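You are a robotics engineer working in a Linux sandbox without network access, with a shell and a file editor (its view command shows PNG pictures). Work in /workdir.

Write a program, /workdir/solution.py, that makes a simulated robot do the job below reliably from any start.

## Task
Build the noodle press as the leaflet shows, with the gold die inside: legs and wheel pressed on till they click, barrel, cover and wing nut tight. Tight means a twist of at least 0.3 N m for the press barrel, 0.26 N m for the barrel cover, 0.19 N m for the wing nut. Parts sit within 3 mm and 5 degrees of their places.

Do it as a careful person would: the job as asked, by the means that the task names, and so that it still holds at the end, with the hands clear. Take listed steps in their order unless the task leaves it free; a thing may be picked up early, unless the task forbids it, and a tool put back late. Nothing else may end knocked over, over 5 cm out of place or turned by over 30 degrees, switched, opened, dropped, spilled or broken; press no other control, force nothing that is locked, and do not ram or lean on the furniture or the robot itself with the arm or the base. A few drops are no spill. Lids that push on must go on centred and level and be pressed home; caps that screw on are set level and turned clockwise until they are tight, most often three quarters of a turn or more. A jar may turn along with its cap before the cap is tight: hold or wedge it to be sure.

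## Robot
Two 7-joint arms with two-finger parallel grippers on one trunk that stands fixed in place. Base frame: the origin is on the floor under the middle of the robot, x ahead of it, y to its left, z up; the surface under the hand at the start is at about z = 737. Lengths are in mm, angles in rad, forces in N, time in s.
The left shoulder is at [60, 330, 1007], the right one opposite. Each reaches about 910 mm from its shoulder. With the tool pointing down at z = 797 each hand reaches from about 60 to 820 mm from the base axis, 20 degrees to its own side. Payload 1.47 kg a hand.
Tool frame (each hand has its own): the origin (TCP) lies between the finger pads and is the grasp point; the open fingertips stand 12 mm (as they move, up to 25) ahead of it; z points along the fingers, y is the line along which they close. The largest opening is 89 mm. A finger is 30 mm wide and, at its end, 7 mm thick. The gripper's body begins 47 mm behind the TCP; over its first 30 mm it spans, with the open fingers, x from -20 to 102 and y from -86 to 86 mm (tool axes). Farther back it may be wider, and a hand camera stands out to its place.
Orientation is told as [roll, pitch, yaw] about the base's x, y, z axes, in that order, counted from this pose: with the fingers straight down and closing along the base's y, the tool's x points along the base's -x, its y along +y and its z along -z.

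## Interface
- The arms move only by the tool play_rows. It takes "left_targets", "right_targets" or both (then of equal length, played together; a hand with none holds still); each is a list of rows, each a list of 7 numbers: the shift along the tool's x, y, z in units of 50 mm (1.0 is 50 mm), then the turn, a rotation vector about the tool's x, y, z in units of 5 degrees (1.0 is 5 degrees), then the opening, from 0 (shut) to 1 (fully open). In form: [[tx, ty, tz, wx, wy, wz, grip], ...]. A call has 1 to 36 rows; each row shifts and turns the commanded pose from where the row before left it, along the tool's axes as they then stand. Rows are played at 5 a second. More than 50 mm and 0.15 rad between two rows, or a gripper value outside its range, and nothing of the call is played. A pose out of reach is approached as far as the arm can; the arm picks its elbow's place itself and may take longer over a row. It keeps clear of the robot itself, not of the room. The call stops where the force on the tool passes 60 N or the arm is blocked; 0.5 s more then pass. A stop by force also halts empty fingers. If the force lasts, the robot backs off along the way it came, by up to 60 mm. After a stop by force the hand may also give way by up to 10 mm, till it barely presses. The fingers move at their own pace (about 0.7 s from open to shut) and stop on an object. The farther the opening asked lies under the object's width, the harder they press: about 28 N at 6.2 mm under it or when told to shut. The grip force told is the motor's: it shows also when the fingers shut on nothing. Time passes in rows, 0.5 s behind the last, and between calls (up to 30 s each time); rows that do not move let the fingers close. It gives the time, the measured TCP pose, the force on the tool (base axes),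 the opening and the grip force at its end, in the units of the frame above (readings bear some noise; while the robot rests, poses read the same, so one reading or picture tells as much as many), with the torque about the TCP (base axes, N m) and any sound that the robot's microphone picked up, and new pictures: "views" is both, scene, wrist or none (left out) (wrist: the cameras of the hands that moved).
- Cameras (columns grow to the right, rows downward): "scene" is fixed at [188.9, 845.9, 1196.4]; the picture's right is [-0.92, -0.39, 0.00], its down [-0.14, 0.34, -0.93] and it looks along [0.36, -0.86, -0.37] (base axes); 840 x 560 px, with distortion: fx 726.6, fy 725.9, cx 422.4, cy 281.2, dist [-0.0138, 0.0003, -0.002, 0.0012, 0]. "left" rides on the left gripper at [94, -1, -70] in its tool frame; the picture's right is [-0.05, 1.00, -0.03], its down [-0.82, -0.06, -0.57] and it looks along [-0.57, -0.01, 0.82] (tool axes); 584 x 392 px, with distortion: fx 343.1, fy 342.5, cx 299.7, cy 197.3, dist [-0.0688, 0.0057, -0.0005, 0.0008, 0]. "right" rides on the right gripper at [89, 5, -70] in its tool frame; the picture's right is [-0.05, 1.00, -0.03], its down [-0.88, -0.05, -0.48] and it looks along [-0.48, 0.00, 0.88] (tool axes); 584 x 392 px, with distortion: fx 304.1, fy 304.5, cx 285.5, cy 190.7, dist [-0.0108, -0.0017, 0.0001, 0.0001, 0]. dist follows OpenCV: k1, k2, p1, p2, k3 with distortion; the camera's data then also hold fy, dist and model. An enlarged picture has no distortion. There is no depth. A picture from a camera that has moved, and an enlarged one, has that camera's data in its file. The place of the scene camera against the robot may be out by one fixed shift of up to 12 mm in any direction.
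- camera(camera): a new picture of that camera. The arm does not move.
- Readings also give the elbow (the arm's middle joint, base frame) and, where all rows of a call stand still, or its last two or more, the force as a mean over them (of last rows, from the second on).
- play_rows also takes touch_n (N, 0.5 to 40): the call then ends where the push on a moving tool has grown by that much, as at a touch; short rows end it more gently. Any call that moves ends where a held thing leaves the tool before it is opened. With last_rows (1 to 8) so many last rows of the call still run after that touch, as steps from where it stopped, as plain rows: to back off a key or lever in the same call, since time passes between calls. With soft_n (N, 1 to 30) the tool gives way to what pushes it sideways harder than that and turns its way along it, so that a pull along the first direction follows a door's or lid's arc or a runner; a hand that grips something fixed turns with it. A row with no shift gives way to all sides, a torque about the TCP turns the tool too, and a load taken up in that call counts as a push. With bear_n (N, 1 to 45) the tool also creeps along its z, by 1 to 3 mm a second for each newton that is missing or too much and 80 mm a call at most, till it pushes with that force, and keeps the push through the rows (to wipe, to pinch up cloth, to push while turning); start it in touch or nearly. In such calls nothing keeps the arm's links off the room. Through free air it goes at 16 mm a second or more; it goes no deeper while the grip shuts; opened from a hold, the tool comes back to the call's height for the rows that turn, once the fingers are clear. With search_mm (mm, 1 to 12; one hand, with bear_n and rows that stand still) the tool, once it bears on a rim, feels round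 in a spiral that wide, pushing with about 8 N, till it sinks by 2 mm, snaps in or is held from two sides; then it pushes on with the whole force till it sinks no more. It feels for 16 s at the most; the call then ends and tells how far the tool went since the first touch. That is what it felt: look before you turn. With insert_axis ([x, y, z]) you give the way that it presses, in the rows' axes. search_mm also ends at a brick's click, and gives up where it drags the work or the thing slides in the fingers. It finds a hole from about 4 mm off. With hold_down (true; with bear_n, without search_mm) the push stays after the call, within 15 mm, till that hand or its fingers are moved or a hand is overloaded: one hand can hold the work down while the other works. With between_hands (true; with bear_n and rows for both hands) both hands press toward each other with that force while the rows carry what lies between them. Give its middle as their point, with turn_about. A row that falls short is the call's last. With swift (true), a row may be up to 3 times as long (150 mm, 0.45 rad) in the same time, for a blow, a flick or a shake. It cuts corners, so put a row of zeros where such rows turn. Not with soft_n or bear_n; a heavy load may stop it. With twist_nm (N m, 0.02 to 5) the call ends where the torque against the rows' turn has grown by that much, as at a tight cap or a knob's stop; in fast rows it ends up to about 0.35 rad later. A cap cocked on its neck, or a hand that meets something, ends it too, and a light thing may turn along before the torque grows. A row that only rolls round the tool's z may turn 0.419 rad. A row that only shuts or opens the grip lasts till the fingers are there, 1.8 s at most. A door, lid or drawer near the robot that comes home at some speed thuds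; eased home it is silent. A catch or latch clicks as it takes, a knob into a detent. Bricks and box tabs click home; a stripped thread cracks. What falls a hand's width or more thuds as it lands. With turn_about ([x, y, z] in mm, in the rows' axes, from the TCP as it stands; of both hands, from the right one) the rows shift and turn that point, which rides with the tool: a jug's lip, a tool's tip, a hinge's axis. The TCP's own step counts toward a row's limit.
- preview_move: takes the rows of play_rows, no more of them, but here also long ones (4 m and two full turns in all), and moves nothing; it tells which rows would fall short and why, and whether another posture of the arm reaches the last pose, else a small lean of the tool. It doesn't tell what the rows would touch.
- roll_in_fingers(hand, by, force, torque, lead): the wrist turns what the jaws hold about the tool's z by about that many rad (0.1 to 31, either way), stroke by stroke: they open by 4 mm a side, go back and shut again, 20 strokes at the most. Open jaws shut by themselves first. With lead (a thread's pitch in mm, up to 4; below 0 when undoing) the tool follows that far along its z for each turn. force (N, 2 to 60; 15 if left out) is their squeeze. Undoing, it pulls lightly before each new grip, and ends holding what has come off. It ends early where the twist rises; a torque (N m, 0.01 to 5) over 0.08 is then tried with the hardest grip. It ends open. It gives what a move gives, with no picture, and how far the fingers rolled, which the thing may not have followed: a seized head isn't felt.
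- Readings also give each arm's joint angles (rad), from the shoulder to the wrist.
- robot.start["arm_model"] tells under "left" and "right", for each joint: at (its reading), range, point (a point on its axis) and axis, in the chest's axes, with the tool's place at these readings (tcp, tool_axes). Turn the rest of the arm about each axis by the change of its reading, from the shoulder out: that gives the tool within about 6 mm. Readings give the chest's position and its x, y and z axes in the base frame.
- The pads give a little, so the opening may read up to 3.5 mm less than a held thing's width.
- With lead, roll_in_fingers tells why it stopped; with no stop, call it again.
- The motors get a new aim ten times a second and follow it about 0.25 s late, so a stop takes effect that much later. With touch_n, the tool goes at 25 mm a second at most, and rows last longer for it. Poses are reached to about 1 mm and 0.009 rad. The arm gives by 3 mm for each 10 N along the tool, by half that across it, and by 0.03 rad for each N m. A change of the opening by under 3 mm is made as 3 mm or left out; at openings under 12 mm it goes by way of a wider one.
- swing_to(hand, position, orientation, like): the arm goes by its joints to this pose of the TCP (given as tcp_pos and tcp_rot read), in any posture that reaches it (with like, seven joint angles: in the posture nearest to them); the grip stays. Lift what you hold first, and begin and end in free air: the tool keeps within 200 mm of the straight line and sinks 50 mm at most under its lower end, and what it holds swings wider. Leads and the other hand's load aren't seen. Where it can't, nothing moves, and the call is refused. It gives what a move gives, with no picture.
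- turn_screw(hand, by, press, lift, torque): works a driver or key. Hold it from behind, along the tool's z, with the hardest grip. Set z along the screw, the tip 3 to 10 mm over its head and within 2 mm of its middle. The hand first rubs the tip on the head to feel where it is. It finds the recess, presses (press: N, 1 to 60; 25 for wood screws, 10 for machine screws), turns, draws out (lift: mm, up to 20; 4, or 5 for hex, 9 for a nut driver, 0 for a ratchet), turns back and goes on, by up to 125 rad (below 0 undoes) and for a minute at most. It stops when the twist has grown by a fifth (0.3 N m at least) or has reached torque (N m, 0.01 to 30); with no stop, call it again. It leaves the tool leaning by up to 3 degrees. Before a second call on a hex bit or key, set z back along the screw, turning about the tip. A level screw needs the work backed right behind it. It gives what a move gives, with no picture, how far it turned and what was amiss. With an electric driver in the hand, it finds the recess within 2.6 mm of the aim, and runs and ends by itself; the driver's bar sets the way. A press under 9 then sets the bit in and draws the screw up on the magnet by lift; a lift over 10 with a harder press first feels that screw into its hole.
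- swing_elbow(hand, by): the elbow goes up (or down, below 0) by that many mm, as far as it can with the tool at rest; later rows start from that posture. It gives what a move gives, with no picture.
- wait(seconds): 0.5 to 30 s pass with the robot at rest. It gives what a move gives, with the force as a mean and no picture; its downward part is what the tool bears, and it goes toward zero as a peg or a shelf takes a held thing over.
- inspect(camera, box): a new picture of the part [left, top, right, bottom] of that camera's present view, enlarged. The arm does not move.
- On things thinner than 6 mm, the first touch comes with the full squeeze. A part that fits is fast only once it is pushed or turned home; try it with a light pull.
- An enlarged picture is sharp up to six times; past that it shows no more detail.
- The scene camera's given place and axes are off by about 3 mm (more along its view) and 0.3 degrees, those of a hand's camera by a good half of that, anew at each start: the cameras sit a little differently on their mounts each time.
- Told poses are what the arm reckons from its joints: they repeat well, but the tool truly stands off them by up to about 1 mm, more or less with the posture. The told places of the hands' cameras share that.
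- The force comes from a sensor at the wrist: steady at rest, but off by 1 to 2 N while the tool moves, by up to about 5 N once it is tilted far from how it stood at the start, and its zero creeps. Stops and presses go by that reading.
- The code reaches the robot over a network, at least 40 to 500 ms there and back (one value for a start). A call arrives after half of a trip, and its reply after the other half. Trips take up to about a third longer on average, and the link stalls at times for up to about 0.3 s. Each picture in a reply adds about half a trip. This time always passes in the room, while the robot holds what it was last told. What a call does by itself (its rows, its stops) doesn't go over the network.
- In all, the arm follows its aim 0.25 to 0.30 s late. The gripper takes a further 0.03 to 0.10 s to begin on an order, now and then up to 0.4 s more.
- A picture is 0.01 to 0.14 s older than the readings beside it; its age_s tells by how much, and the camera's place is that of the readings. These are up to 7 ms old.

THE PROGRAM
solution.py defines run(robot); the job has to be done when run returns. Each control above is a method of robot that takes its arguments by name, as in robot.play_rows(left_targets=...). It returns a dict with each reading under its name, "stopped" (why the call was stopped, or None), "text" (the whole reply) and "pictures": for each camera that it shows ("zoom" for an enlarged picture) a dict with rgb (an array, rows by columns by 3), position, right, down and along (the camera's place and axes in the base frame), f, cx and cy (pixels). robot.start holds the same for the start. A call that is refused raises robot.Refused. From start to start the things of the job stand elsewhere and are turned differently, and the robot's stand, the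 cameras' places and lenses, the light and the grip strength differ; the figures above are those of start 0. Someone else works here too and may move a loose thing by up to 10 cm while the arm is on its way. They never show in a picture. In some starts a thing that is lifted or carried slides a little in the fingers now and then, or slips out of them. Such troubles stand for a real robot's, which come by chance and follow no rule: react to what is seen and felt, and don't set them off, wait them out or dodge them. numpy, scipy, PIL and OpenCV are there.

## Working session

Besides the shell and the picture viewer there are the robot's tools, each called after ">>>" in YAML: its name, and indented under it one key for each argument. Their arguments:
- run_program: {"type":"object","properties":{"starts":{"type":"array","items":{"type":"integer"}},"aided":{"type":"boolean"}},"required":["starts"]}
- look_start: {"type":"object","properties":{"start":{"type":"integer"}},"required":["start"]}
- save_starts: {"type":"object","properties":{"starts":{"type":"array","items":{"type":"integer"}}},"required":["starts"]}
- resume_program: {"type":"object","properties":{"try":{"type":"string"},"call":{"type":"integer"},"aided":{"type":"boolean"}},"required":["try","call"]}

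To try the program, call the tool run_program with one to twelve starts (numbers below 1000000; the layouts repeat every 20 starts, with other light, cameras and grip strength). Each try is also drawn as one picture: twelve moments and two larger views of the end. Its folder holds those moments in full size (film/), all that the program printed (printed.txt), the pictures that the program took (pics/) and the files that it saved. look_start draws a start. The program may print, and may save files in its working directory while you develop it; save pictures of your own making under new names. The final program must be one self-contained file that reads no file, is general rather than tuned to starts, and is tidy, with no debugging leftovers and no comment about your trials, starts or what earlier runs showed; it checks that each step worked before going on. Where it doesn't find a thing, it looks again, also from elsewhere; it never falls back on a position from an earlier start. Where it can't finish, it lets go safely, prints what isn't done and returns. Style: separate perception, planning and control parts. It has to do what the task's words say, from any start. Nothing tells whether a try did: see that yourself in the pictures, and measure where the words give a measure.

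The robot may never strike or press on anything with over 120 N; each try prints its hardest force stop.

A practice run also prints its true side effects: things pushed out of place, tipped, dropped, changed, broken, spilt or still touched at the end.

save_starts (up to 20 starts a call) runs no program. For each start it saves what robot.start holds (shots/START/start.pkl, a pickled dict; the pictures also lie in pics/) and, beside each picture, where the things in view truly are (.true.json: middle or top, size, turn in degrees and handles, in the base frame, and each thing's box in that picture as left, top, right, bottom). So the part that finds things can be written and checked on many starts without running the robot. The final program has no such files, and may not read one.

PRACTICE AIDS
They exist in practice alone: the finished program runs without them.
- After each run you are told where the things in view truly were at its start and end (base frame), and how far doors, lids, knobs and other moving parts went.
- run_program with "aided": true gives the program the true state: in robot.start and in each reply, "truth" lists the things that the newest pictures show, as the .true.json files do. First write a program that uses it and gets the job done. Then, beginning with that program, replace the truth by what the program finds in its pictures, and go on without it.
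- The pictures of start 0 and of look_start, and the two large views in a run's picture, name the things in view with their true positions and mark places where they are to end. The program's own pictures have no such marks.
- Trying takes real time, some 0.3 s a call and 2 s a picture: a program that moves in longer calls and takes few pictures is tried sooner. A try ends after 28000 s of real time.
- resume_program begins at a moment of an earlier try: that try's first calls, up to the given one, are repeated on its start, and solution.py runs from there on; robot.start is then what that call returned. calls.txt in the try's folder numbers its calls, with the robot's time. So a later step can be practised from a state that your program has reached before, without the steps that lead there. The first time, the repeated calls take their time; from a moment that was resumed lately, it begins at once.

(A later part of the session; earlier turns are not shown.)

```bash
cd /workdir; cat > dev/lg.sh <<'E'
#!/bin/bash
# lg.sh run from-pattern to-pattern : compact log
awk "/$2/,/$3/" /workdir/runs/$1/log.txt | sed -E -e 's/\{?"(right|left) joints allow[^]]*\]\}?,?//; s/ q \[[^]]*\]//; s/the force on the tool changed by as much as was asked/touch/g; s/; the commanded pose now lies on the row.s line, as far along as the tool got//g; s/\((right|left) hand\)//g; s/.stopped in row [0-9]+ .: "[^"]*"//; s/\{.stopped.: "stopped in row/ST/; s/play //'
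E
chmod +x dev/lg.sh; grep '==' runs/015_start29/log.txt | cut -c1-70; dev/lg.sh 015_start29 '== barrel mount' '== piston' | cut -c1-215
```

```text
== black die mount call 57 clock 58.1 real 82
== white die mount call 80 clock 96.0 real 125
== bowl mount call 103 clock 131.3 real 161
== leg 1 mount call 128 clock 175.1 real 202
== leg 2 mount call 153 clock 213.0 real 252
== leg 3 mount call 177 clock 248.0 real 295
== leg 4 mount call 202 clock 296.0 real 338
== collar plate mount call 226 clock 337.7 real 387
== gold die mount call 252 clock 386.8 real 432
== sealing ring mount call 275 clock 424.3 real 477
== barrel mount call 300 clock 471.4 real 534
== barrel tighten call 320 clock 500.6 real 573
== piston mount call 373 clock 609.2 real 1082
== cover mount call 394 clock 647.2 real 1158
== cover tighten call 420 clock 694.8 real 1225
== wheel mount call 485 clock 823.0 real 1940
== washer mount call 522 clock 892.4 real 2148
== wing nut mount call 545 clock 927.4 real 2201
== wing nut tighten call 579 clock 991.3 real 2286
== barrel mount call 300 clock 471.4 real 534
  . 301 474.4 r 7 [588.9 -343.0 926.5] [0.000 -0.002 -2.101] F [-0.3 -0.1 -0.3] T [0.00 -0.03 0.00] w 65.3 0.0 
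  . 303 478.2 r 14 [596.7 -383.8 926.6] [-0.002 -0.002 2.620] F [-0.3 0.0 -0.4] T [-0.01 -0.03 0.00] w 65.3 0.0 
 recognise [302, 304] barrel 0.69 [572.0 -368.2 786.0] t0.3 err[-1.0 -0.2 1.0] T0 guess [572.6 -367.2 785.1] [-0.10 0.28 -0.26]
 plan right cost 0.9 lean -0 x 0 bite 9.0 arc 0
  . 305 481.0 r 7 [572.7 -368.0 869.2] [-0.002 -0.004 3.133] F [0.1 -0.2 -0.1] T [0.01 0.03 0.00] w 60.5 0.2 
 track 306 barrel 0.79 [572.2 -368.2 785.3] t0.3 err[-0.8 -0.2 0.3] T0 moved [0.1 -0.0 -0.9]
  . 307 482.3 r 2 [572.3 -368.6 858.8] [0.000 -0.004 3.135] F [-0.1 -0.1 -0.3] T [0.00 0.01 0.00] w 60.5 0.1 
  . 308 485.0 r 10 touch_n=6 [572.5 -368.6 814.1] [-0.002 -0.004 3.133] F [-0.1 -0.1 -0.2] T [0.00 0.00 0.01] w 60.5 0.1 
  . 309 486.6 r 1 [572.7 -368.4 814.2] [0.000 -0.004 3.140] F [-0.6 -0.4 -0.1] T [0.02 -0.05 0.00] w 50.9 28.0 
  . 310 488.1 r 4 [572.7 -368.7 835.7] [-0.002 -0.004 3.140] F [0.0 -0.1 -1.9] T [0.00 0.03 0.00] w 50.9 27.8 
  . 311 491.2 r 12 [551.4 -190.7 950.7] [0.002 -0.006 -2.923] F [-0.2 0.1 -2.1] T [-0.03 -0.02 0.01] w 50.9 28.2 
 track 312 barrel 0.78 [551.2 -190.9 921.3] t0.5 err[-0.8 -0.9 0.3] T0 moved [0.3 -0.0 -0.5]
 track 313 plate 0.68 [549.7 -189.9 826.6] t0.0 err[-1.3 0.1 1.6] T0 moved [-0.9 0.8 0.4]
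 insert to [549.8 -189.8 904.5]
  . 314 492.9 r 2 [549.5 -189.7 935.4] [-0.002 0.003 -2.924] F [-0.4 -0.1 -2.0] T [0.01 -0.03 0.01] w 50.9 27.9 
  . 315 494.1 r 3 [550.0 -189.9 919.2] [-0.002 0.003 -2.924] F [-0.3 -0.1 -1.6] T [0.00 -0.02 0.01] w 50.9 27.9 
  . 316 497.4 r 17 touch_n=3 [550.2 -189.9 903.9] [0.000 0.003 -2.924] F [0.0 -0.1 -0.3] T [-0.05 0.02 -0.01] w 50.9 27.5 ST 13 : touch",  }
 inserted True off [0.5 -0.1 -0.6]
  . 317 498.5 r 1 [550.2 -189.9 903.9] [0.000 0.003 -2.924] F [-0.1 0.0 -0.4] T [-0.01 0.00 0.01] w 62.1 0.0 
  . 318 500.6 r 7 [549.8 -189.9 969.4] [0.000 0.003 -2.924] F [-0.3 -0.2 -0.3] T [0.02 -0.03 0.00] w 62.1 0.1 
 track 319 plate 0.65 [549.5 -189.4 826.6] t0.0 err[-1.5 -0.4 1.6] T0 moved [-0.3 0.5 -0.0]
 track 320 barrel 0.81 [549.7 -189.6 874.9] t0.3 err[-1.3 -0.6 -0.1] T0 moved [0.2 -0.2 -0.2]
 seated True [0.2 -0.2 -0.2]
== barrel tighten call 320 clock 500.6 real 573
 stroke right cost 3.2 lean -0 x -0 bite 9.0 arc 255
  . 321 506.3 r 21 [549.4 -190.0 958.2] [0.003 0.000 -0.569] F [-0.2 0.0 -0.6] T [-0.01 -0.01 0.00] w 62.1 0.0 
 track 322 barrel 0.79 [551.4 -190.1 874.8] t0.0 err[0.4 -1.1 -0.2] T0 moved [1.7 -0.5 -0.1]
  . 323 507.7 r 2 [552.2 -190.3 947.7] [-0.005 0.002 -0.560] F [-0.4 0.2 -0.7] T [-0.04 -0.04 0.00] w 62.1 0.2 
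  . 324 510.2 r 9 touch_n=6 [550.7 -189.6 903.9] [0.002 0.000 -0.569] F [-0.3 -0.1 -0.4] T [0.02 -0.02 0.01] w 62.1 0.0 
  . 325 511.8 r 1 [550.7 -189.6 904.1] [0.004 0.000 -0.569] F [-0.3 -0.1 -0.4] T [0.00 -0.02 0.00] w 50.9 28.0 
  . 326 514.8 r 12 bear_n=4 twist_nm=0.15 [552.1 -188.9 903.5] [0.000 -0.002 -1.677] F [-2.9 0.6 3.0] T [-0.01 0.02 0.06] w 50.9 27.0 
  . 327 517.9 r 12 bear_n=4 twist_nm=0.15 [552.6 -189.2 903.0] [0.002 0.000 -2.795] F [-1.7 1.3 4.5] T [-0.04 0.03 0.05] w 50.9 27.9 
  . 328 521.0 r 12 bear_n=4 twist_nm=0.15 [552.4 -189.9 902.4] [0.005 0.000 2.384] F [-0.6 1.2 2.7] T [-0.01 0.08 0.05] w 50.9 28.4 
  . 329 524.0 r 12 bear_n=4 twist_nm=0.15 [552.1 -190.3 901.9] [0.005 -0.005 1.269] F [-0.6 3.8 3.5] T [-0.06 0.10 0.06] w 50.9 27.7 
 truth [('collar plate', 825.0, 177.0), ('gold noodle die', 837.0, 49.0), ('sealing ring', 839.0, -41.0), ('press barrel', 873.0, -112.0)]
  . 331 525.1 r 1 [551.3 -190.7 901.9] [0.005 -0.005 1.269] F [1.1 3.3 0.2] T [-0.03 0.06 0.05] w 50.9 27.7 
  . 332 526.2 r 1 [551.5 -192.7 900.9] [0.004 -0.005 1.267] F [-0.1 0.0 -0.3] T [0.00 -0.01 0.00] w 62.1 0.1 
 stroke right cost 3.2 lean -0 x -0 bite 9.0 arc 270
  . 333 530.4 r 17 swift=True [552.3 -190.6 900.2] [0.000 -0.004 -0.558] F [-0.3 0.2 -0.5] T [-0.05 -0.02 -0.01] w 62.1 0.0 
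  . 334 532.0 r 1 [551.3 -190.4 899.8] [0.000 -0.004 -0.560] F [-0.4 0.1 -0.6] T [-0.01 -0.05 0.00] w 49.9 27.3 
  . 335 535.0 r 12 bear_n=4 twist_nm=0.15 [551.8 -190.1 899.3] [-0.002 -0.005 -1.735] F [-1.9 -1.1 3.1] T [-0.02 0.05 0.05] w 49.9 27.4 
  . 336 538.1 r 12 bear_n=4 twist_nm=0.15 [552.0 -190.2 899.2] [-0.002 -0.002 -2.916] F [-0.4 -0.2 4.4] T [-0.02 0.13 0.06] w 49.9 27.9 
  . 337 541.3 r 12 bear_n=4 twist_nm=0.15 [551.8 -190.3 898.7] [0.002 -0.002 2.190] F [-0.7 0.1 4.1] T [-0.06 0.09 0.05] w 49.9 27.9 
  . 338 544.4 r 12 bear_n=4 twist_nm=0.15 [551.7 -190.5 898.3] [0.002 -0.002 1.016] F [-0.3 -0.1 4.1] T [-0.10 0.13 0.06] w 49.9 27.5 
 truth [('collar plate', 825.0, 177.0), ('gold noodle die', 837.0, 50.0), ('sealing ring', 839.0, -41.0), ('press barrel', 871.0, -22.0)]
  . 340 545.5 r 1 [551.6 -190.5 898.3] [0.002 -0.002 1.016] F [2.1 1.2 1.1] T [-0.06 0.07 0.01] w 49.9 27.4 
  . 341 546.5 r 1 [550.8 -191.2 897.1] [0.002 -0.002 1.016] F [-0.2 0.2 -0.5] T [-0.05 -0.02 0.00] w 60.5 0.0 
 stroke right cost 3.2 lean 0 x 0 bite 9.0 arc 270
  . 342 551.0 r 18 swift=True [551.5 -189.3 898.6] [0.002 0.002 -0.553] F [-0.2 0.1 -0.6] T [-0.03 0.00 0.00] w 60.5 0.0 
  . 343 552.6 r 1 [551.7 -189.9 898.6] [0.000 0.003 -0.555] F [-0.3 0.4 -0.5] T [-0.08 -0.03 0.00] w 49.9 27.9 
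  . 344 555.6 r 12 bear_n=4 twist_nm=0.15 [552.3 -189.7 897.9] [-0.002 0.002 -1.729] F [-1.4 0.2 3.5] T [-0.21 0.27 0.05] w 49.9 27.7 
  . 345 558.7 r 12 bear_n=4 twist_nm=0.15 [552.5 -190.0 897.4] [-0.002 0.009 -2.907] F [-1.4 2.0 2.9] T [-0.05 0.02 0.06] w 49.9 28.0 
  . 346 561.8 r 12 bear_n=4 twist_nm=0.15 [552.4 -190.4 896.7] [0.002 0.009 2.194] F [0.3 2.6 3.8] T [-0.12 0.18 0.06] w 49.9 27.4 
  . 347 564.9 r 12 bear_n=4 twist_nm=0.15 [552.0 -190.6 896.2] [0.002 0.009 1.025] F [0.9 4.6 3.7] T [-0.08 0.16 0.05] w 49.9 27.8 
 truth [('collar plate', 825.0, 177.0), ('gold noodle die', 837.0, 50.0), ('sealing ring', 839.0, -41.0), ('press barrel', 869.0, 69.0)]
  . 349 566.1 r 1 [551.8 -190.7 896.2] [0.001 0.009 1.023] F [0.8 3.4 2.5] T [-0.07 0.09 0.01] w 49.9 27.8 
  . 350 567.6 r 1 [551.8 -190.7 896.1] [0.002 0.011 1.021] F [-0.2 0.2 -0.2] T [-0.05 -0.02 0.00] w 60.5 0.0 
 stroke right cost 3.2 lean 0 x 0 bite 9.0 arc 270
  . 351 572.0 r 18 swift=True [551.2 -193.0 896.1] [0.005 0.004 -0.544] F [-0.3 0.1 -0.2] T [-0.04 -0.03 0.00] w 60.5 0.0 
  . 352 573.8 r 1 [551.6 -191.1 897.0] [0.007 0.001 -0.545] F [1.9 3.1 0.0] T [-0.06 0.06 -0.05] w 49.9 27.5 
  . 353 577.2 r 12 bear_n=4 twist_nm=0.15 [550.8 -191.2 896.5] [0.005 0.000 -1.724] F [1.9 1.8 3.1] T [-0.07 0.18 0.06] w 49.9 28.0 
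  . 354 580.4 r 12 bear_n=4 twist_nm=0.15 [550.4 -190.6 896.0] [0.005 0.000 -2.899] F [1.7 1.8 3.0] T [-0.03 0.18 0.05] w 49.9 28.2 
  . 355 583.5 r 12 bear_n=4 twist_nm=0.15 [550.4 -189.8 895.4] [0.007 0.007 2.208] F [1.3 1.5 4.9] T [-0.07 0.23 0.05] w 49.9 28.2 
  . 356 586.5 r 12 bear_n=4 twist_nm=0.15 [551.6 -189.8 894.9] [0.007 0.007 1.031] F [0.9 -0.4 3.8] T [-0.03 0.14 0.14] w 49.9 27.2 
 truth [('collar plate', 825.0, 177.0), ('gold noodle die', 837.0, 50.0), ('sealing ring', 839.0, -40.0), ('press barrel', 867.0, 159.0)]
  . 358 587.6 r 1 [551.5 -189.8 894.9] [0.007 0.007 1.026] F [1.9 0.1 2.5] T [-0.07 0.09 0.14] w 49.9 27.9 
  . 359 588.7 r 1 [550.0 -189.7 892.9] [0.007 0.007 1.026] F [0.0 0.0 -0.2] T [-0.03 0.01 0.00] w 60.5 0.0 
 stroke right cost 3.2 lean -0 x -0 bite 9.0 arc 270
  . 360 593.1 r 18 swift=True [551.5 -191.0 894.2] [0.003 0.007 -0.541] F [-0.1 0.0 -0.2] T [-0.02 0.03 0.01] w 60.5 0.0 
  . 361 594.9 r 1 [551.6 -191.0 894.5] [0.004 0.005 -0.543] F [0.0 0.0 -0.3] T [-0.02 0.04 0.00] w 49.9 28.1 
  . 362 595.9 r 12 bear_n=4 twist_nm=0.15 [552.2 -190.1 894.4] [0.003 0.005 -0.590] F [1.3 1.6 -0.3] T [-0.06 0.01 -0.21] w 49.9 27.8 {'stopped': 'stopped in row 2 : the torque grew by the amount asked; the commande
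 fine
  . 363 597.0 r 2 [552.2 -190.2 894.4] [0.003 0.005 -0.590] F [1.7 2.0 -0.2] T [-0.05 0.01 -0.20] w 49.9 27.8 
  . 364 598.2 r 3 [551.7 -190.6 894.4] [0.004 0.005 -0.630] F [1.2 1.0 -0.3] T [-0.06 0.01 0.23] w 49.9 27.9 
  . 365 599.5 r 3 [552.0 -190.4 894.4] [0.004 0.005 -0.675] F [0.9 0.6 0.0] T [-0.03 0.02 0.24] w 49.9 28.0 
  . 366 600.8 r 3 [552.1 -190.2 894.4] [0.003 0.006 -0.726] F [2.4 1.6 -0.2] T [-0.07 0.02 0.31] w 49.9 27.8 
  . 367 602.0 r 3 [552.1 -190.2 894.3] [0.003 0.005 -0.778] F [2.6 1.7 -0.4] T [-0.09 0.03 0.36] w 49.9 27.7 
  . 368 603.3 r 3 [552.1 -190.2 894.3] [0.004 0.005 -0.824] F [2.7 1.5 -0.4] T [-0.07 0.05 0.41] w 49.9 27.9 
  . 369 604.6 r 3 [552.0 -190.2 894.3] [0.003 0.005 -0.871] F [2.7 1.7 -0.3] T [-0.08 0.05 0.46] w 49.9 27.5 
  . 370 606.2 r 5 [552.0 -190.2 894.3] [0.003 0.005 -0.871] F [2.7 1.7 -0.3] T [-0.07 0.04 0.45] w 49.9 27.6 
  . 371 607.3 r 1 [551.7 -190.7 894.4] [0.003 0.005 -0.888] F [0.0 0.1 -0.5] T [-0.03 0.01 0.01] w 60.5 0.0 
  . 372 609.2 r 6 [551.8 -191.2 949.4] [0.003 0.005 -0.888] F [-0.3 0.2 -0.3] T [-0.04 -0.02 0.00] w 60.5 0.0 
 track 373 barrel 0.76 [551.9 -190.7 867.4] t0.1 err[-0.1 -1.7 0.4] T0 moved [0.5 -0.5 1.0]
== piston mount call 373 clock 609.2 real 1082
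```

```bash
cd /workdir; dev/lg.sh 015_start29 '== piston mount' '== wheel' | sed -E 's/ \[(-?[0-9.]+) (-?[0-9.]+) (-?[0-9]\.[0-9]{2})[0-9]\] F/ y\3 F/; s/bear_n=4 twist_nm=0.15/tw/' | cut -c1-170 | grep -v -E '^  \. (39[5-9]|40[0-3]|42[3-4]) '
```

```text
== piston mount call 373 clock 609.2 real 1082
  . 374 612.5 r 11 [593.0 -440.2 962.9] y-1.56 F [-0.3 0.3 -0.4] T [-0.06 -0.02 0.00] w 60.5 0.0 
  . 376 616.3 r 14 [627.8 -480.5 962.2] y-3.14 F [-0.3 0.1 -0.3] T [-0.03 -0.01 0.01] w 60.5 0.1 
 recognise [375, 377] piston 0.72 [590.8 -479.1 806.9] t0.2 err[-1.2 -0.1 0.9] T0 guess [590.5 -477.7 808.2] [-0.15 0.33 0.19]
 plan right cost 1.4 lean 0 x 0 bite 2.0 arc 0
  . 378 618.8 r 5 [590.6 -478.8 895.4] y2.84 F [-0.1 0.2 -0.2] T [-0.04 0.00 0.00] w 22.4 0.1 
 track 379 piston 0.75 [591.3 -478.4 807.3] t0.6 err[-0.7 0.6 1.3] T0 moved [0.5 0.6 0.4]
  . 380 620.2 r 2 [592.0 -478.7 885.1] y2.83 F [-0.5 0.0 -0.4] T [-0.03 -0.06 0.01] w 22.4 0.1 
  . 381 622.7 r 9 touch_n=6 [591.3 -478.1 839.9] y2.84 F [-0.3 0.2 -0.2] T [-0.03 -0.02 0.00] w 22.4 0.0 
  . 382 623.8 r 1 [591.5 -478.6 840.3] y2.84 F [-0.1 0.0 0.0] T [-0.02 0.00 0.00] w 12.0 27.9 
  . 383 625.2 r 4 [591.8 -478.7 862.6] y2.84 F [-0.1 0.2 -1.6] T [-0.05 0.00 0.00] w 12.0 27.7 
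  . 384 630.0 r 20 [551.0 -190.2 1042.0] y-2.92 F [-0.1 0.1 -1.7] T [-0.03 0.00 0.01] w 12.0 28.0 
 track 385 piston 0.78 [551.1 -190.1 1008.5] t0.4 err[0.1 -0.1 1.5] T1 moved [0.1 0.2 -0.4]
 track 386 barrel 0.80 [549.8 -190.0 867.1] t0.1 err[-2.2 -1.0 0.1] T0 moved [-2.0 0.7 -0.3]
 insert to [549.6 -190.3 941.7]
  . 387 631.6 r 2 [549.2 -190.2 1026.6] y-2.92 F [-0.3 0.3 -1.7] T [-0.05 -0.01 0.01] w 12.0 28.3 
  . 388 632.9 r 3 [549.6 -190.3 1011.1] y-2.92 F [0.1 0.1 -1.7] T [-0.03 0.03 0.01] w 12.0 28.1 
  . 389 640.8 r 36 touch_n=3 [550.4 -190.4 957.7] y-2.92 F [0.1 0.0 -1.7] T [-0.02 0.03 0.01] w 12.0 28.5 
  . 390 644.0 r 17 touch_n=3 [550.4 -189.8 942.5] y-2.92 F [0.5 0.2 -0.3] T [-0.02 -0.02 0.01] w 12.0 28.0 ST 13 : touch",  }
 inserted True off [0.6 0.7 0.8]
  . 391 645.1 r 1 [550.3 -189.9 942.4] y-2.92 F [-0.2 0.0 -0.2] T [-0.02 -0.01 0.02] w 23.2 0.1 
  . 392 647.2 r 7 [549.9 -190.1 1008.0] y-2.92 F [-0.2 0.1 -0.2] T [-0.02 -0.02 0.00] w 23.2 0.2 
 track 393 barrel 0.81 [550.0 -189.9 867.0] t0.1 err[-2.0 -0.9 0.0] T0 moved [0.1 0.1 -0.0]
 track 394 piston 0.80 [549.5 -189.6 908.3] t0.4 err[-1.5 -0.6 0.3] T0 moved [-0.5 0.3 0.0]
 seated True [-0.5 0.3 0.0]
== cover mount call 394 clock 647.2 real 1158
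 recognise [396, 398] cover 0.78 [606.4 -539.9 754.3] t0.5 err[-0.6 0.1 0.3] T0 guess [607.0 -538.6 754.9] [0.02 -0.65 -0.43]
 plan right cost 3.5 lean 0 x 0 bite 0.5 arc 0
 track 400 cover 0.82 [606.5 -539.1 754.0] t0.5 err[-0.5 0.9 -0.0] T0 moved [0.1 0.8 -1.7]
  . 404 668.1 r 4 [607.2 -539.7 790.8] y2.52 F [-0.2 0.0 -2.0] T [0.00 -0.01 0.00] w 57.9 28.0 
  . 405 674.3 r 27 [548.6 -189.5 1036.0] y-2.92 F [-0.2 0.2 -2.0] T [-0.04 -0.02 0.00] w 57.9 28.3 
 track 406 cover 0.73 [548.0 -189.7 1020.6] t0.2 err[-1.0 -0.7 -0.4] T0 moved [0.0 -0.1 -0.6]
 track 407 barrel 0.79 [549.7 -190.1 867.2] t0.1 err[-2.3 -1.1 0.2] T0 moved [-0.3 -0.2 0.1]
 track 408 piston 0.78 [549.0 -189.7 908.5] t0.0 err[-2.0 -0.7 0.5] T0 moved [-0.2 0.0 0.1]
 insert to [549.6 -189.5 934.4]
  . 409 676.2 r 2 [549.7 -189.0 1019.5] y-2.92 F [-0.1 0.2 -1.7] T [-0.03 0.00 0.01] w 57.9 27.8 
  . 410 677.5 r 3 [549.6 -190.2 1003.8] y-2.92 F [-0.2 0.0 -1.8] T [-0.02 -0.01 0.01] w 57.9 28.1 
  . 411 678.6 r 2 [549.0 -189.2 1004.4] y-2.92 F [-0.2 0.1 -1.9] T [-0.03 -0.01 0.00] w 57.9 27.7 
  . 412 679.7 r 2 [550.0 -189.9 1004.4] y-2.92 F [-0.2 -0.2 -2.0] T [0.01 -0.01 0.00] w 57.9 27.9 
  . 413 680.7 r 2 [550.0 -189.9 1004.6] y-2.92 F [-0.3 0.0 -2.1] T [-0.02 -0.02 0.00] w 57.9 27.9 
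  . 414 688.6 r 36 touch_n=3 [550.0 -189.0 950.4] y-2.92 F [0.0 -0.1 -1.8] T [0.01 0.02 0.01] w 57.9 28.0 
  . 415 691.6 r 18 touch_n=3 [550.1 -189.5 935.1] y-2.92 F [0.4 0.2 -2.4] T [-0.15 0.01 0.01] w 57.9 27.5 ST 12 : touch",  }
 inserted True off [0.5 -0.0 0.7]
  . 416 692.7 r 1 [550.2 -189.4 935.2] y-2.92 F [-0.2 0.2 -0.4] T [-0.04 -0.02 0.00] w 68.8 0.0 
  . 417 694.8 r 7 [549.6 -189.1 1000.7] y-2.92 F [-0.4 0.2 -0.3] T [-0.04 -0.04 0.00] w 68.8 0.1 
 track 418 barrel 0.82 [549.1 -189.2 867.2] t0.1 err[-1.9 -0.2 0.2] T0 moved [-0.6 0.9 0.0]
 track 419 piston 0.75 [549.0 -189.1 908.3] t0.0 err[-1.0 -0.1 0.3] T0 moved [0.5 -0.2 -0.3]
 track 420 cover 0.78 [549.5 -189.1 919.6] t0.4 err[-1.5 -0.1 -0.4] T0 moved [0.5 -0.1 0.6]
 seated True [0.5 -0.1 0.6]
== cover tighten call 420 clock 694.8 real 1225
 stroke right cost 3.1 lean -0 x 0 bite 0.5 arc 270
  . 421 700.6 r 20 [549.8 -188.7 989.2] y-0.46 F [-0.3 0.3 -0.2] T [-0.05 -0.03 0.00] w 68.8 0.1 
 track 422 cover 0.82 [551.4 -189.9 919.9] t0.1 err[0.4 -0.9 -0.1] T0 moved [1.8 -0.8 0.3]
  . 425 706.2 r 1 [551.5 -190.2 934.5] y-0.46 F [0.0 0.5 -0.2] T [-0.05 0.00 0.01] w 58.9 28.2 
  . 426 709.3 r 12 tw [550.8 -190.4 934.0] y-1.64 F [-3.0 -1.4 5.0] T [0.00 0.04 0.05] w 58.9 28.3 
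  . 427 712.4 r 12 tw [551.3 -189.6 933.3] y-2.82 F [-2.1 -0.6 3.3] T [-0.04 0.00 0.04] w 58.4 27.3 
  . 428 715.5 r 12 tw [551.9 -188.6 932.7] y2.28 F [-0.8 1.4 2.6] T [-0.08 0.02 0.06] w 58.4 28.3 
  . 429 718.5 r 12 tw [552.8 -188.5 932.4] y1.10 F [-1.5 1.0 4.3] T [-0.05 0.05 0.05] w 58.4 28.0 
 truth [('collar plate', 825.0, 177.0), ('gold noodle die', 837.0, 49.0), ('sealing ring', 839.0, -41.0), ('press piston', 908.0, 36.0), ('press barrel', 867.0, 141.0), (
  . 431 719.6 r 1 [552.8 -188.6 932.5] y1.10 F [-0.1 2.5 1.4] T [-0.02 -0.02 -0.01] w 58.4 28.2 
  . 432 720.7 r 1 [552.7 -190.2 931.4] y1.10 F [-0.5 0.2 -0.4] T [-0.04 -0.05 0.00] w 69.1 0.1 
 stroke right cost 3.1 lean 0 x -0 bite 0.5 arc 270
  . 433 725.1 r 18 swift=True [551.0 -190.0 932.9] y-0.46 F [-0.3 0.4 -0.3] T [-0.08 -0.01 0.00] w 69.1 0.1 
  . 434 726.7 r 1 [551.2 -189.5 933.2] y-0.46 F [-0.8 0.5 -0.3] T [-0.05 -0.05 0.00] w 58.9 27.7 
  . 435 729.7 r 12 tw [552.2 -188.7 932.6] y-1.64 F [0.3 0.7 3.7] T [-0.06 0.14 0.05] w 58.9 27.7 
  . 436 732.8 r 12 tw [553.0 -189.7 932.1] y-2.81 F [1.2 1.5 4.6] T [-0.03 0.05 0.05] w 58.4 27.7 
  . 437 735.9 r 12 tw [552.9 -191.0 931.8] y2.29 F [1.2 3.6 4.1] T [0.05 -0.03 0.04] w 58.4 27.8 
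  . 438 739.0 r 12 tw [550.9 -191.7 931.2] y1.11 F [2.3 3.5 2.5] T [0.11 -0.06 0.04] w 58.4 27.9 
 truth [('collar plate', 825.0, 177.0), ('gold noodle die', 837.0, 50.0), ('sealing ring', 839.0, -41.0), ('press piston', 908.0, 36.0), ('press barrel', 867.0, 141.0), (
  . 440 740.0 r 1 [550.7 -191.6 931.2] y1.11 F [0.6 2.6 3.5] T [0.04 -0.08 -0.02] w 58.4 27.8 
  . 441 741.6 r 1 [550.6 -191.6 931.1] y1.11 F [-0.2 0.1 -0.4] T [-0.03 -0.01 0.00] w 69.1 0.2 
 stroke right cost 3.1 lean -0 x 0 bite 0.5 arc 270
  . 442 746.0 r 18 swift=True [550.2 -191.6 928.6] y-0.46 F [-0.3 -0.1 -0.2] T [0.01 -0.02 -0.01] w 69.1 0.1 
  . 443 747.6 r 1 [550.6 -190.5 929.3] y-0.46 F [0.1 2.5 0.9] T [-0.02 0.00 0.02] w 58.4 27.7 
  . 444 750.6 r 12 tw [550.9 -190.3 928.8] y-1.64 F [2.0 0.5 3.8] T [-0.04 0.15 0.05] w 58.4 28.2 
  . 445 753.7 r 12 tw [551.1 -190.6 928.3] y-2.81 F [1.2 0.9 3.4] T [0.07 -0.10 0.05] w 58.4 27.1 
  . 446 756.8 r 12 tw [550.8 -191.0 927.8] y2.28 F [4.8 1.1 4.1] T [-0.31 0.06 0.05] w 58.4 27.7 
  . 447 759.9 r 12 tw [550.5 -190.7 927.3] y1.10 F [3.8 -1.1 4.8] T [-0.06 0.18 0.05] w 58.4 27.3 
 truth [('collar plate', 825.0, 177.0), ('gold noodle die', 837.0, 50.0), ('sealing ring', 839.0, -41.0), ('press piston', 908.0, 36.0), ('press barrel', 867.0, 141.0), (
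  . 449 761.0 r 1 [550.5 -190.7 927.4] y1.10 F [3.9 -0.3 2.0] T [0.01 0.07 0.02] w 58.4 28.1 
  . 450 762.5 r 1 [550.6 -190.8 927.3] y1.10 F [-0.1 0.1 -0.4] T [-0.02 0.00 0.02] w 69.1 0.1 
 stroke right cost 3.1 lean -0 x 0 bite 0.5 arc 270
  . 451 767.0 r 18 swift=True [549.7 -188.4 927.1] y-0.46 F [-0.4 0.4 -0.5] T [-0.07 -0.05 0.01] w 69.1 0.1 
  . 452 768.6 r 1 [549.8 -188.7 927.2] y-0.46 F [-0.1 0.2 -0.6] T [-0.05 0.00 0.00] w 58.4 27.7 
  . 453 771.7 r 12 tw [551.8 -187.5 926.6] y-1.64 F [-1.3 -0.4 3.1] T [-0.07 0.03 0.05] w 58.4 28.0 
  . 454 775.6 r 12 tw [553.9 -188.7 926.2] y-2.81 F [-1.3 -0.3 3.1] T [-0.08 0.03 0.13] w 58.4 27.7 
  . 455 778.6 r 12 tw [553.9 -190.0 926.0] y2.87 F [-0.4 -0.2 0.1] T [-0.04 -0.05 -0.09] w 58.4 28.0 {'stopped': 'stopped in row 7 : the torque grew by the amount asked; 
 fine
  . 456 779.7 r 2 [553.9 -190.0 926.0] y2.87 F [-0.5 -0.2 -0.3] T [-0.05 -0.03 -0.04] w 58.4 27.4 
  . 457 780.9 r 3 [553.8 -190.0 925.9] y2.82 F [-0.2 -0.6 -0.2] T [-0.03 -0.01 0.18] w 58.4 26.9 
  . 458 782.2 r 3 [553.7 -190.3 925.9] y2.77 F [-0.3 -0.8 -0.6] T [-0.01 0.00 0.16] w 58.4 27.5 
  . 459 783.5 r 3 [553.6 -190.5 925.9] y2.73 F [-0.4 -0.5 -0.7] T [-0.01 -0.01 0.15] w 58.4 27.1 
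  . 460 784.8 r 3 [553.1 -190.6 925.9] y2.68 F [-0.6 -0.2 -0.4] T [-0.03 -0.03 0.19] w 58.4 27.8 
  . 461 786.0 r 3 [553.1 -190.7 925.9] y2.63 F [-0.4 0.0 -0.4] T [-0.05 -0.02 0.20] w 58.4 28.3 
  . 462 787.3 r 3 [553.0 -190.8 925.9] y2.58 F [-0.7 0.2 -0.5] T [-0.05 -0.06 0.18] w 58.4 27.3 
  . 463 788.6 r 3 [553.1 -190.8 925.9] y2.53 F [-2.3 -1.3 0.5] T [-0.02 0.00 0.15] w 58.4 27.6 
  . 464 789.9 r 3 [553.0 -190.8 925.9] y2.48 F [-2.4 -1.6 0.6] T [-0.04 -0.02 0.18] w 58.4 27.2 
  . 465 791.7 r 6 [552.9 -190.9 925.9] y2.36 F [-3.0 -2.0 0.4] T [-0.02 -0.06 0.17] w 58.4 27.6 
  . 466 793.6 r 6 [553.1 -191.2 926.0] y2.24 F [-3.1 -1.5 0.3] T [-0.01 -0.07 0.19] w 58.4 27.8 
  . 467 795.5 r 6 [552.9 -191.3 926.0] y2.12 F [-3.2 -1.5 0.7] T [0.00 -0.07 0.16] w 58.4 28.3 
  . 468 797.4 r 6 [552.7 -191.4 926.0] y2.00 F [-3.2 -2.4 0.5] T [0.06 -0.08 0.16] w 58.4 27.9 
  . 469 799.2 r 6 [552.5 -191.5 926.0] y1.88 F [-3.0 -1.9 0.1] T [0.02 -0.04 0.17] w 58.4 27.2 
  . 470 801.1 r 6 [552.3 -191.6 926.0] y1.76 F [-3.2 -1.4 0.1] T [0.02 -0.07 0.19] w 58.4 27.2 
  . 471 802.1 r 1 [553.1 -190.9 926.4] y1.75 F [-0.5 0.1 0.4] T [-0.03 -0.05 0.02] w 69.1 0.1 
 stroke right cost 3.1 lean 0 x -0 bite 0.5 arc 255
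  . 472 805.9 r 15 swift=True [551.5 -190.2 927.2] y-0.59 F [-0.3 0.2 -0.5] T [-0.04 -0.01 0.01] w 69.1 0.0 
  . 473 807.5 r 1 [551.4 -189.9 927.4] y-0.60 F [-0.3 0.0 -0.5] T [-0.01 -0.03 0.01] w 58.4 27.4 
  . 474 809.5 r 12 tw [551.6 -189.8 927.1] y-1.06 F [-0.7 0.0 -0.5] T [-0.05 -0.03 -0.17] w 58.4 28.2 {'stopped': 'stopped in row 7 : the torque grew by the amount asked;
 fine
  . 475 810.5 r 2 [551.6 -189.8 927.1] y-1.06 F [-0.5 0.0 -0.6] T [-0.03 -0.02 -0.18] w 58.4 27.5 
  . 476 811.8 r 3 [551.5 -189.4 927.1] y-1.10 F [-0.3 -0.5 -0.6] T [0.02 -0.01 0.23] w 58.4 27.4 
  . 477 813.1 r 3 [551.5 -189.4 927.1] y-1.15 F [-0.2 -0.3 -0.6] T [-0.01 -0.01 0.27] w 58.4 27.7 
  . 478 814.4 r 3 [551.5 -189.5 927.1] y-1.20 F [-0.1 -0.2 -0.5] T [-0.02 -0.01 0.30] w 58.4 27.6 
  . 479 815.6 r 3 [551.6 -189.5 927.1] y-1.24 F [-0.2 -0.4 -0.6] T [0.01 -0.02 0.36] w 58.4 27.7 
  . 480 816.9 r 3 [551.6 -189.5 927.1] y-1.30 F [-0.3 -0.6 -0.4] T [0.02 -0.05 0.40] w 58.4 28.0 
  . 481 818.2 r 3 [551.6 -189.5 927.0] y-1.34 F [-0.5 -0.3 -0.6] T [-0.02 -0.07 0.41] w 58.4 27.7 
  . 482 819.9 r 5 [551.6 -189.5 927.0] y-1.35 F [-0.3 -0.4 -0.6] T [-0.01 -0.05 0.40] w 58.4 28.1 
  . 483 821.1 r 1 [551.6 -189.5 927.1] y-1.36 F [-0.5 0.1 -0.6] T [-0.02 -0.06 0.01] w 69.1 0.1 
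  . 484 823.0 r 6 [551.2 -189.7 982.6] y-1.36 F [-0.3 0.0 -0.8] T [-0.02 -0.04 0.01] w 69.1 0.1 
 track 485 cover 0.78 [551.6 -190.7 912.4] t0.1 err[-0.4 -1.7 0.4] T0 moved [0.3 -0.8 0.2]
== wheel mount call 485 clock 823.0 real 1940
```

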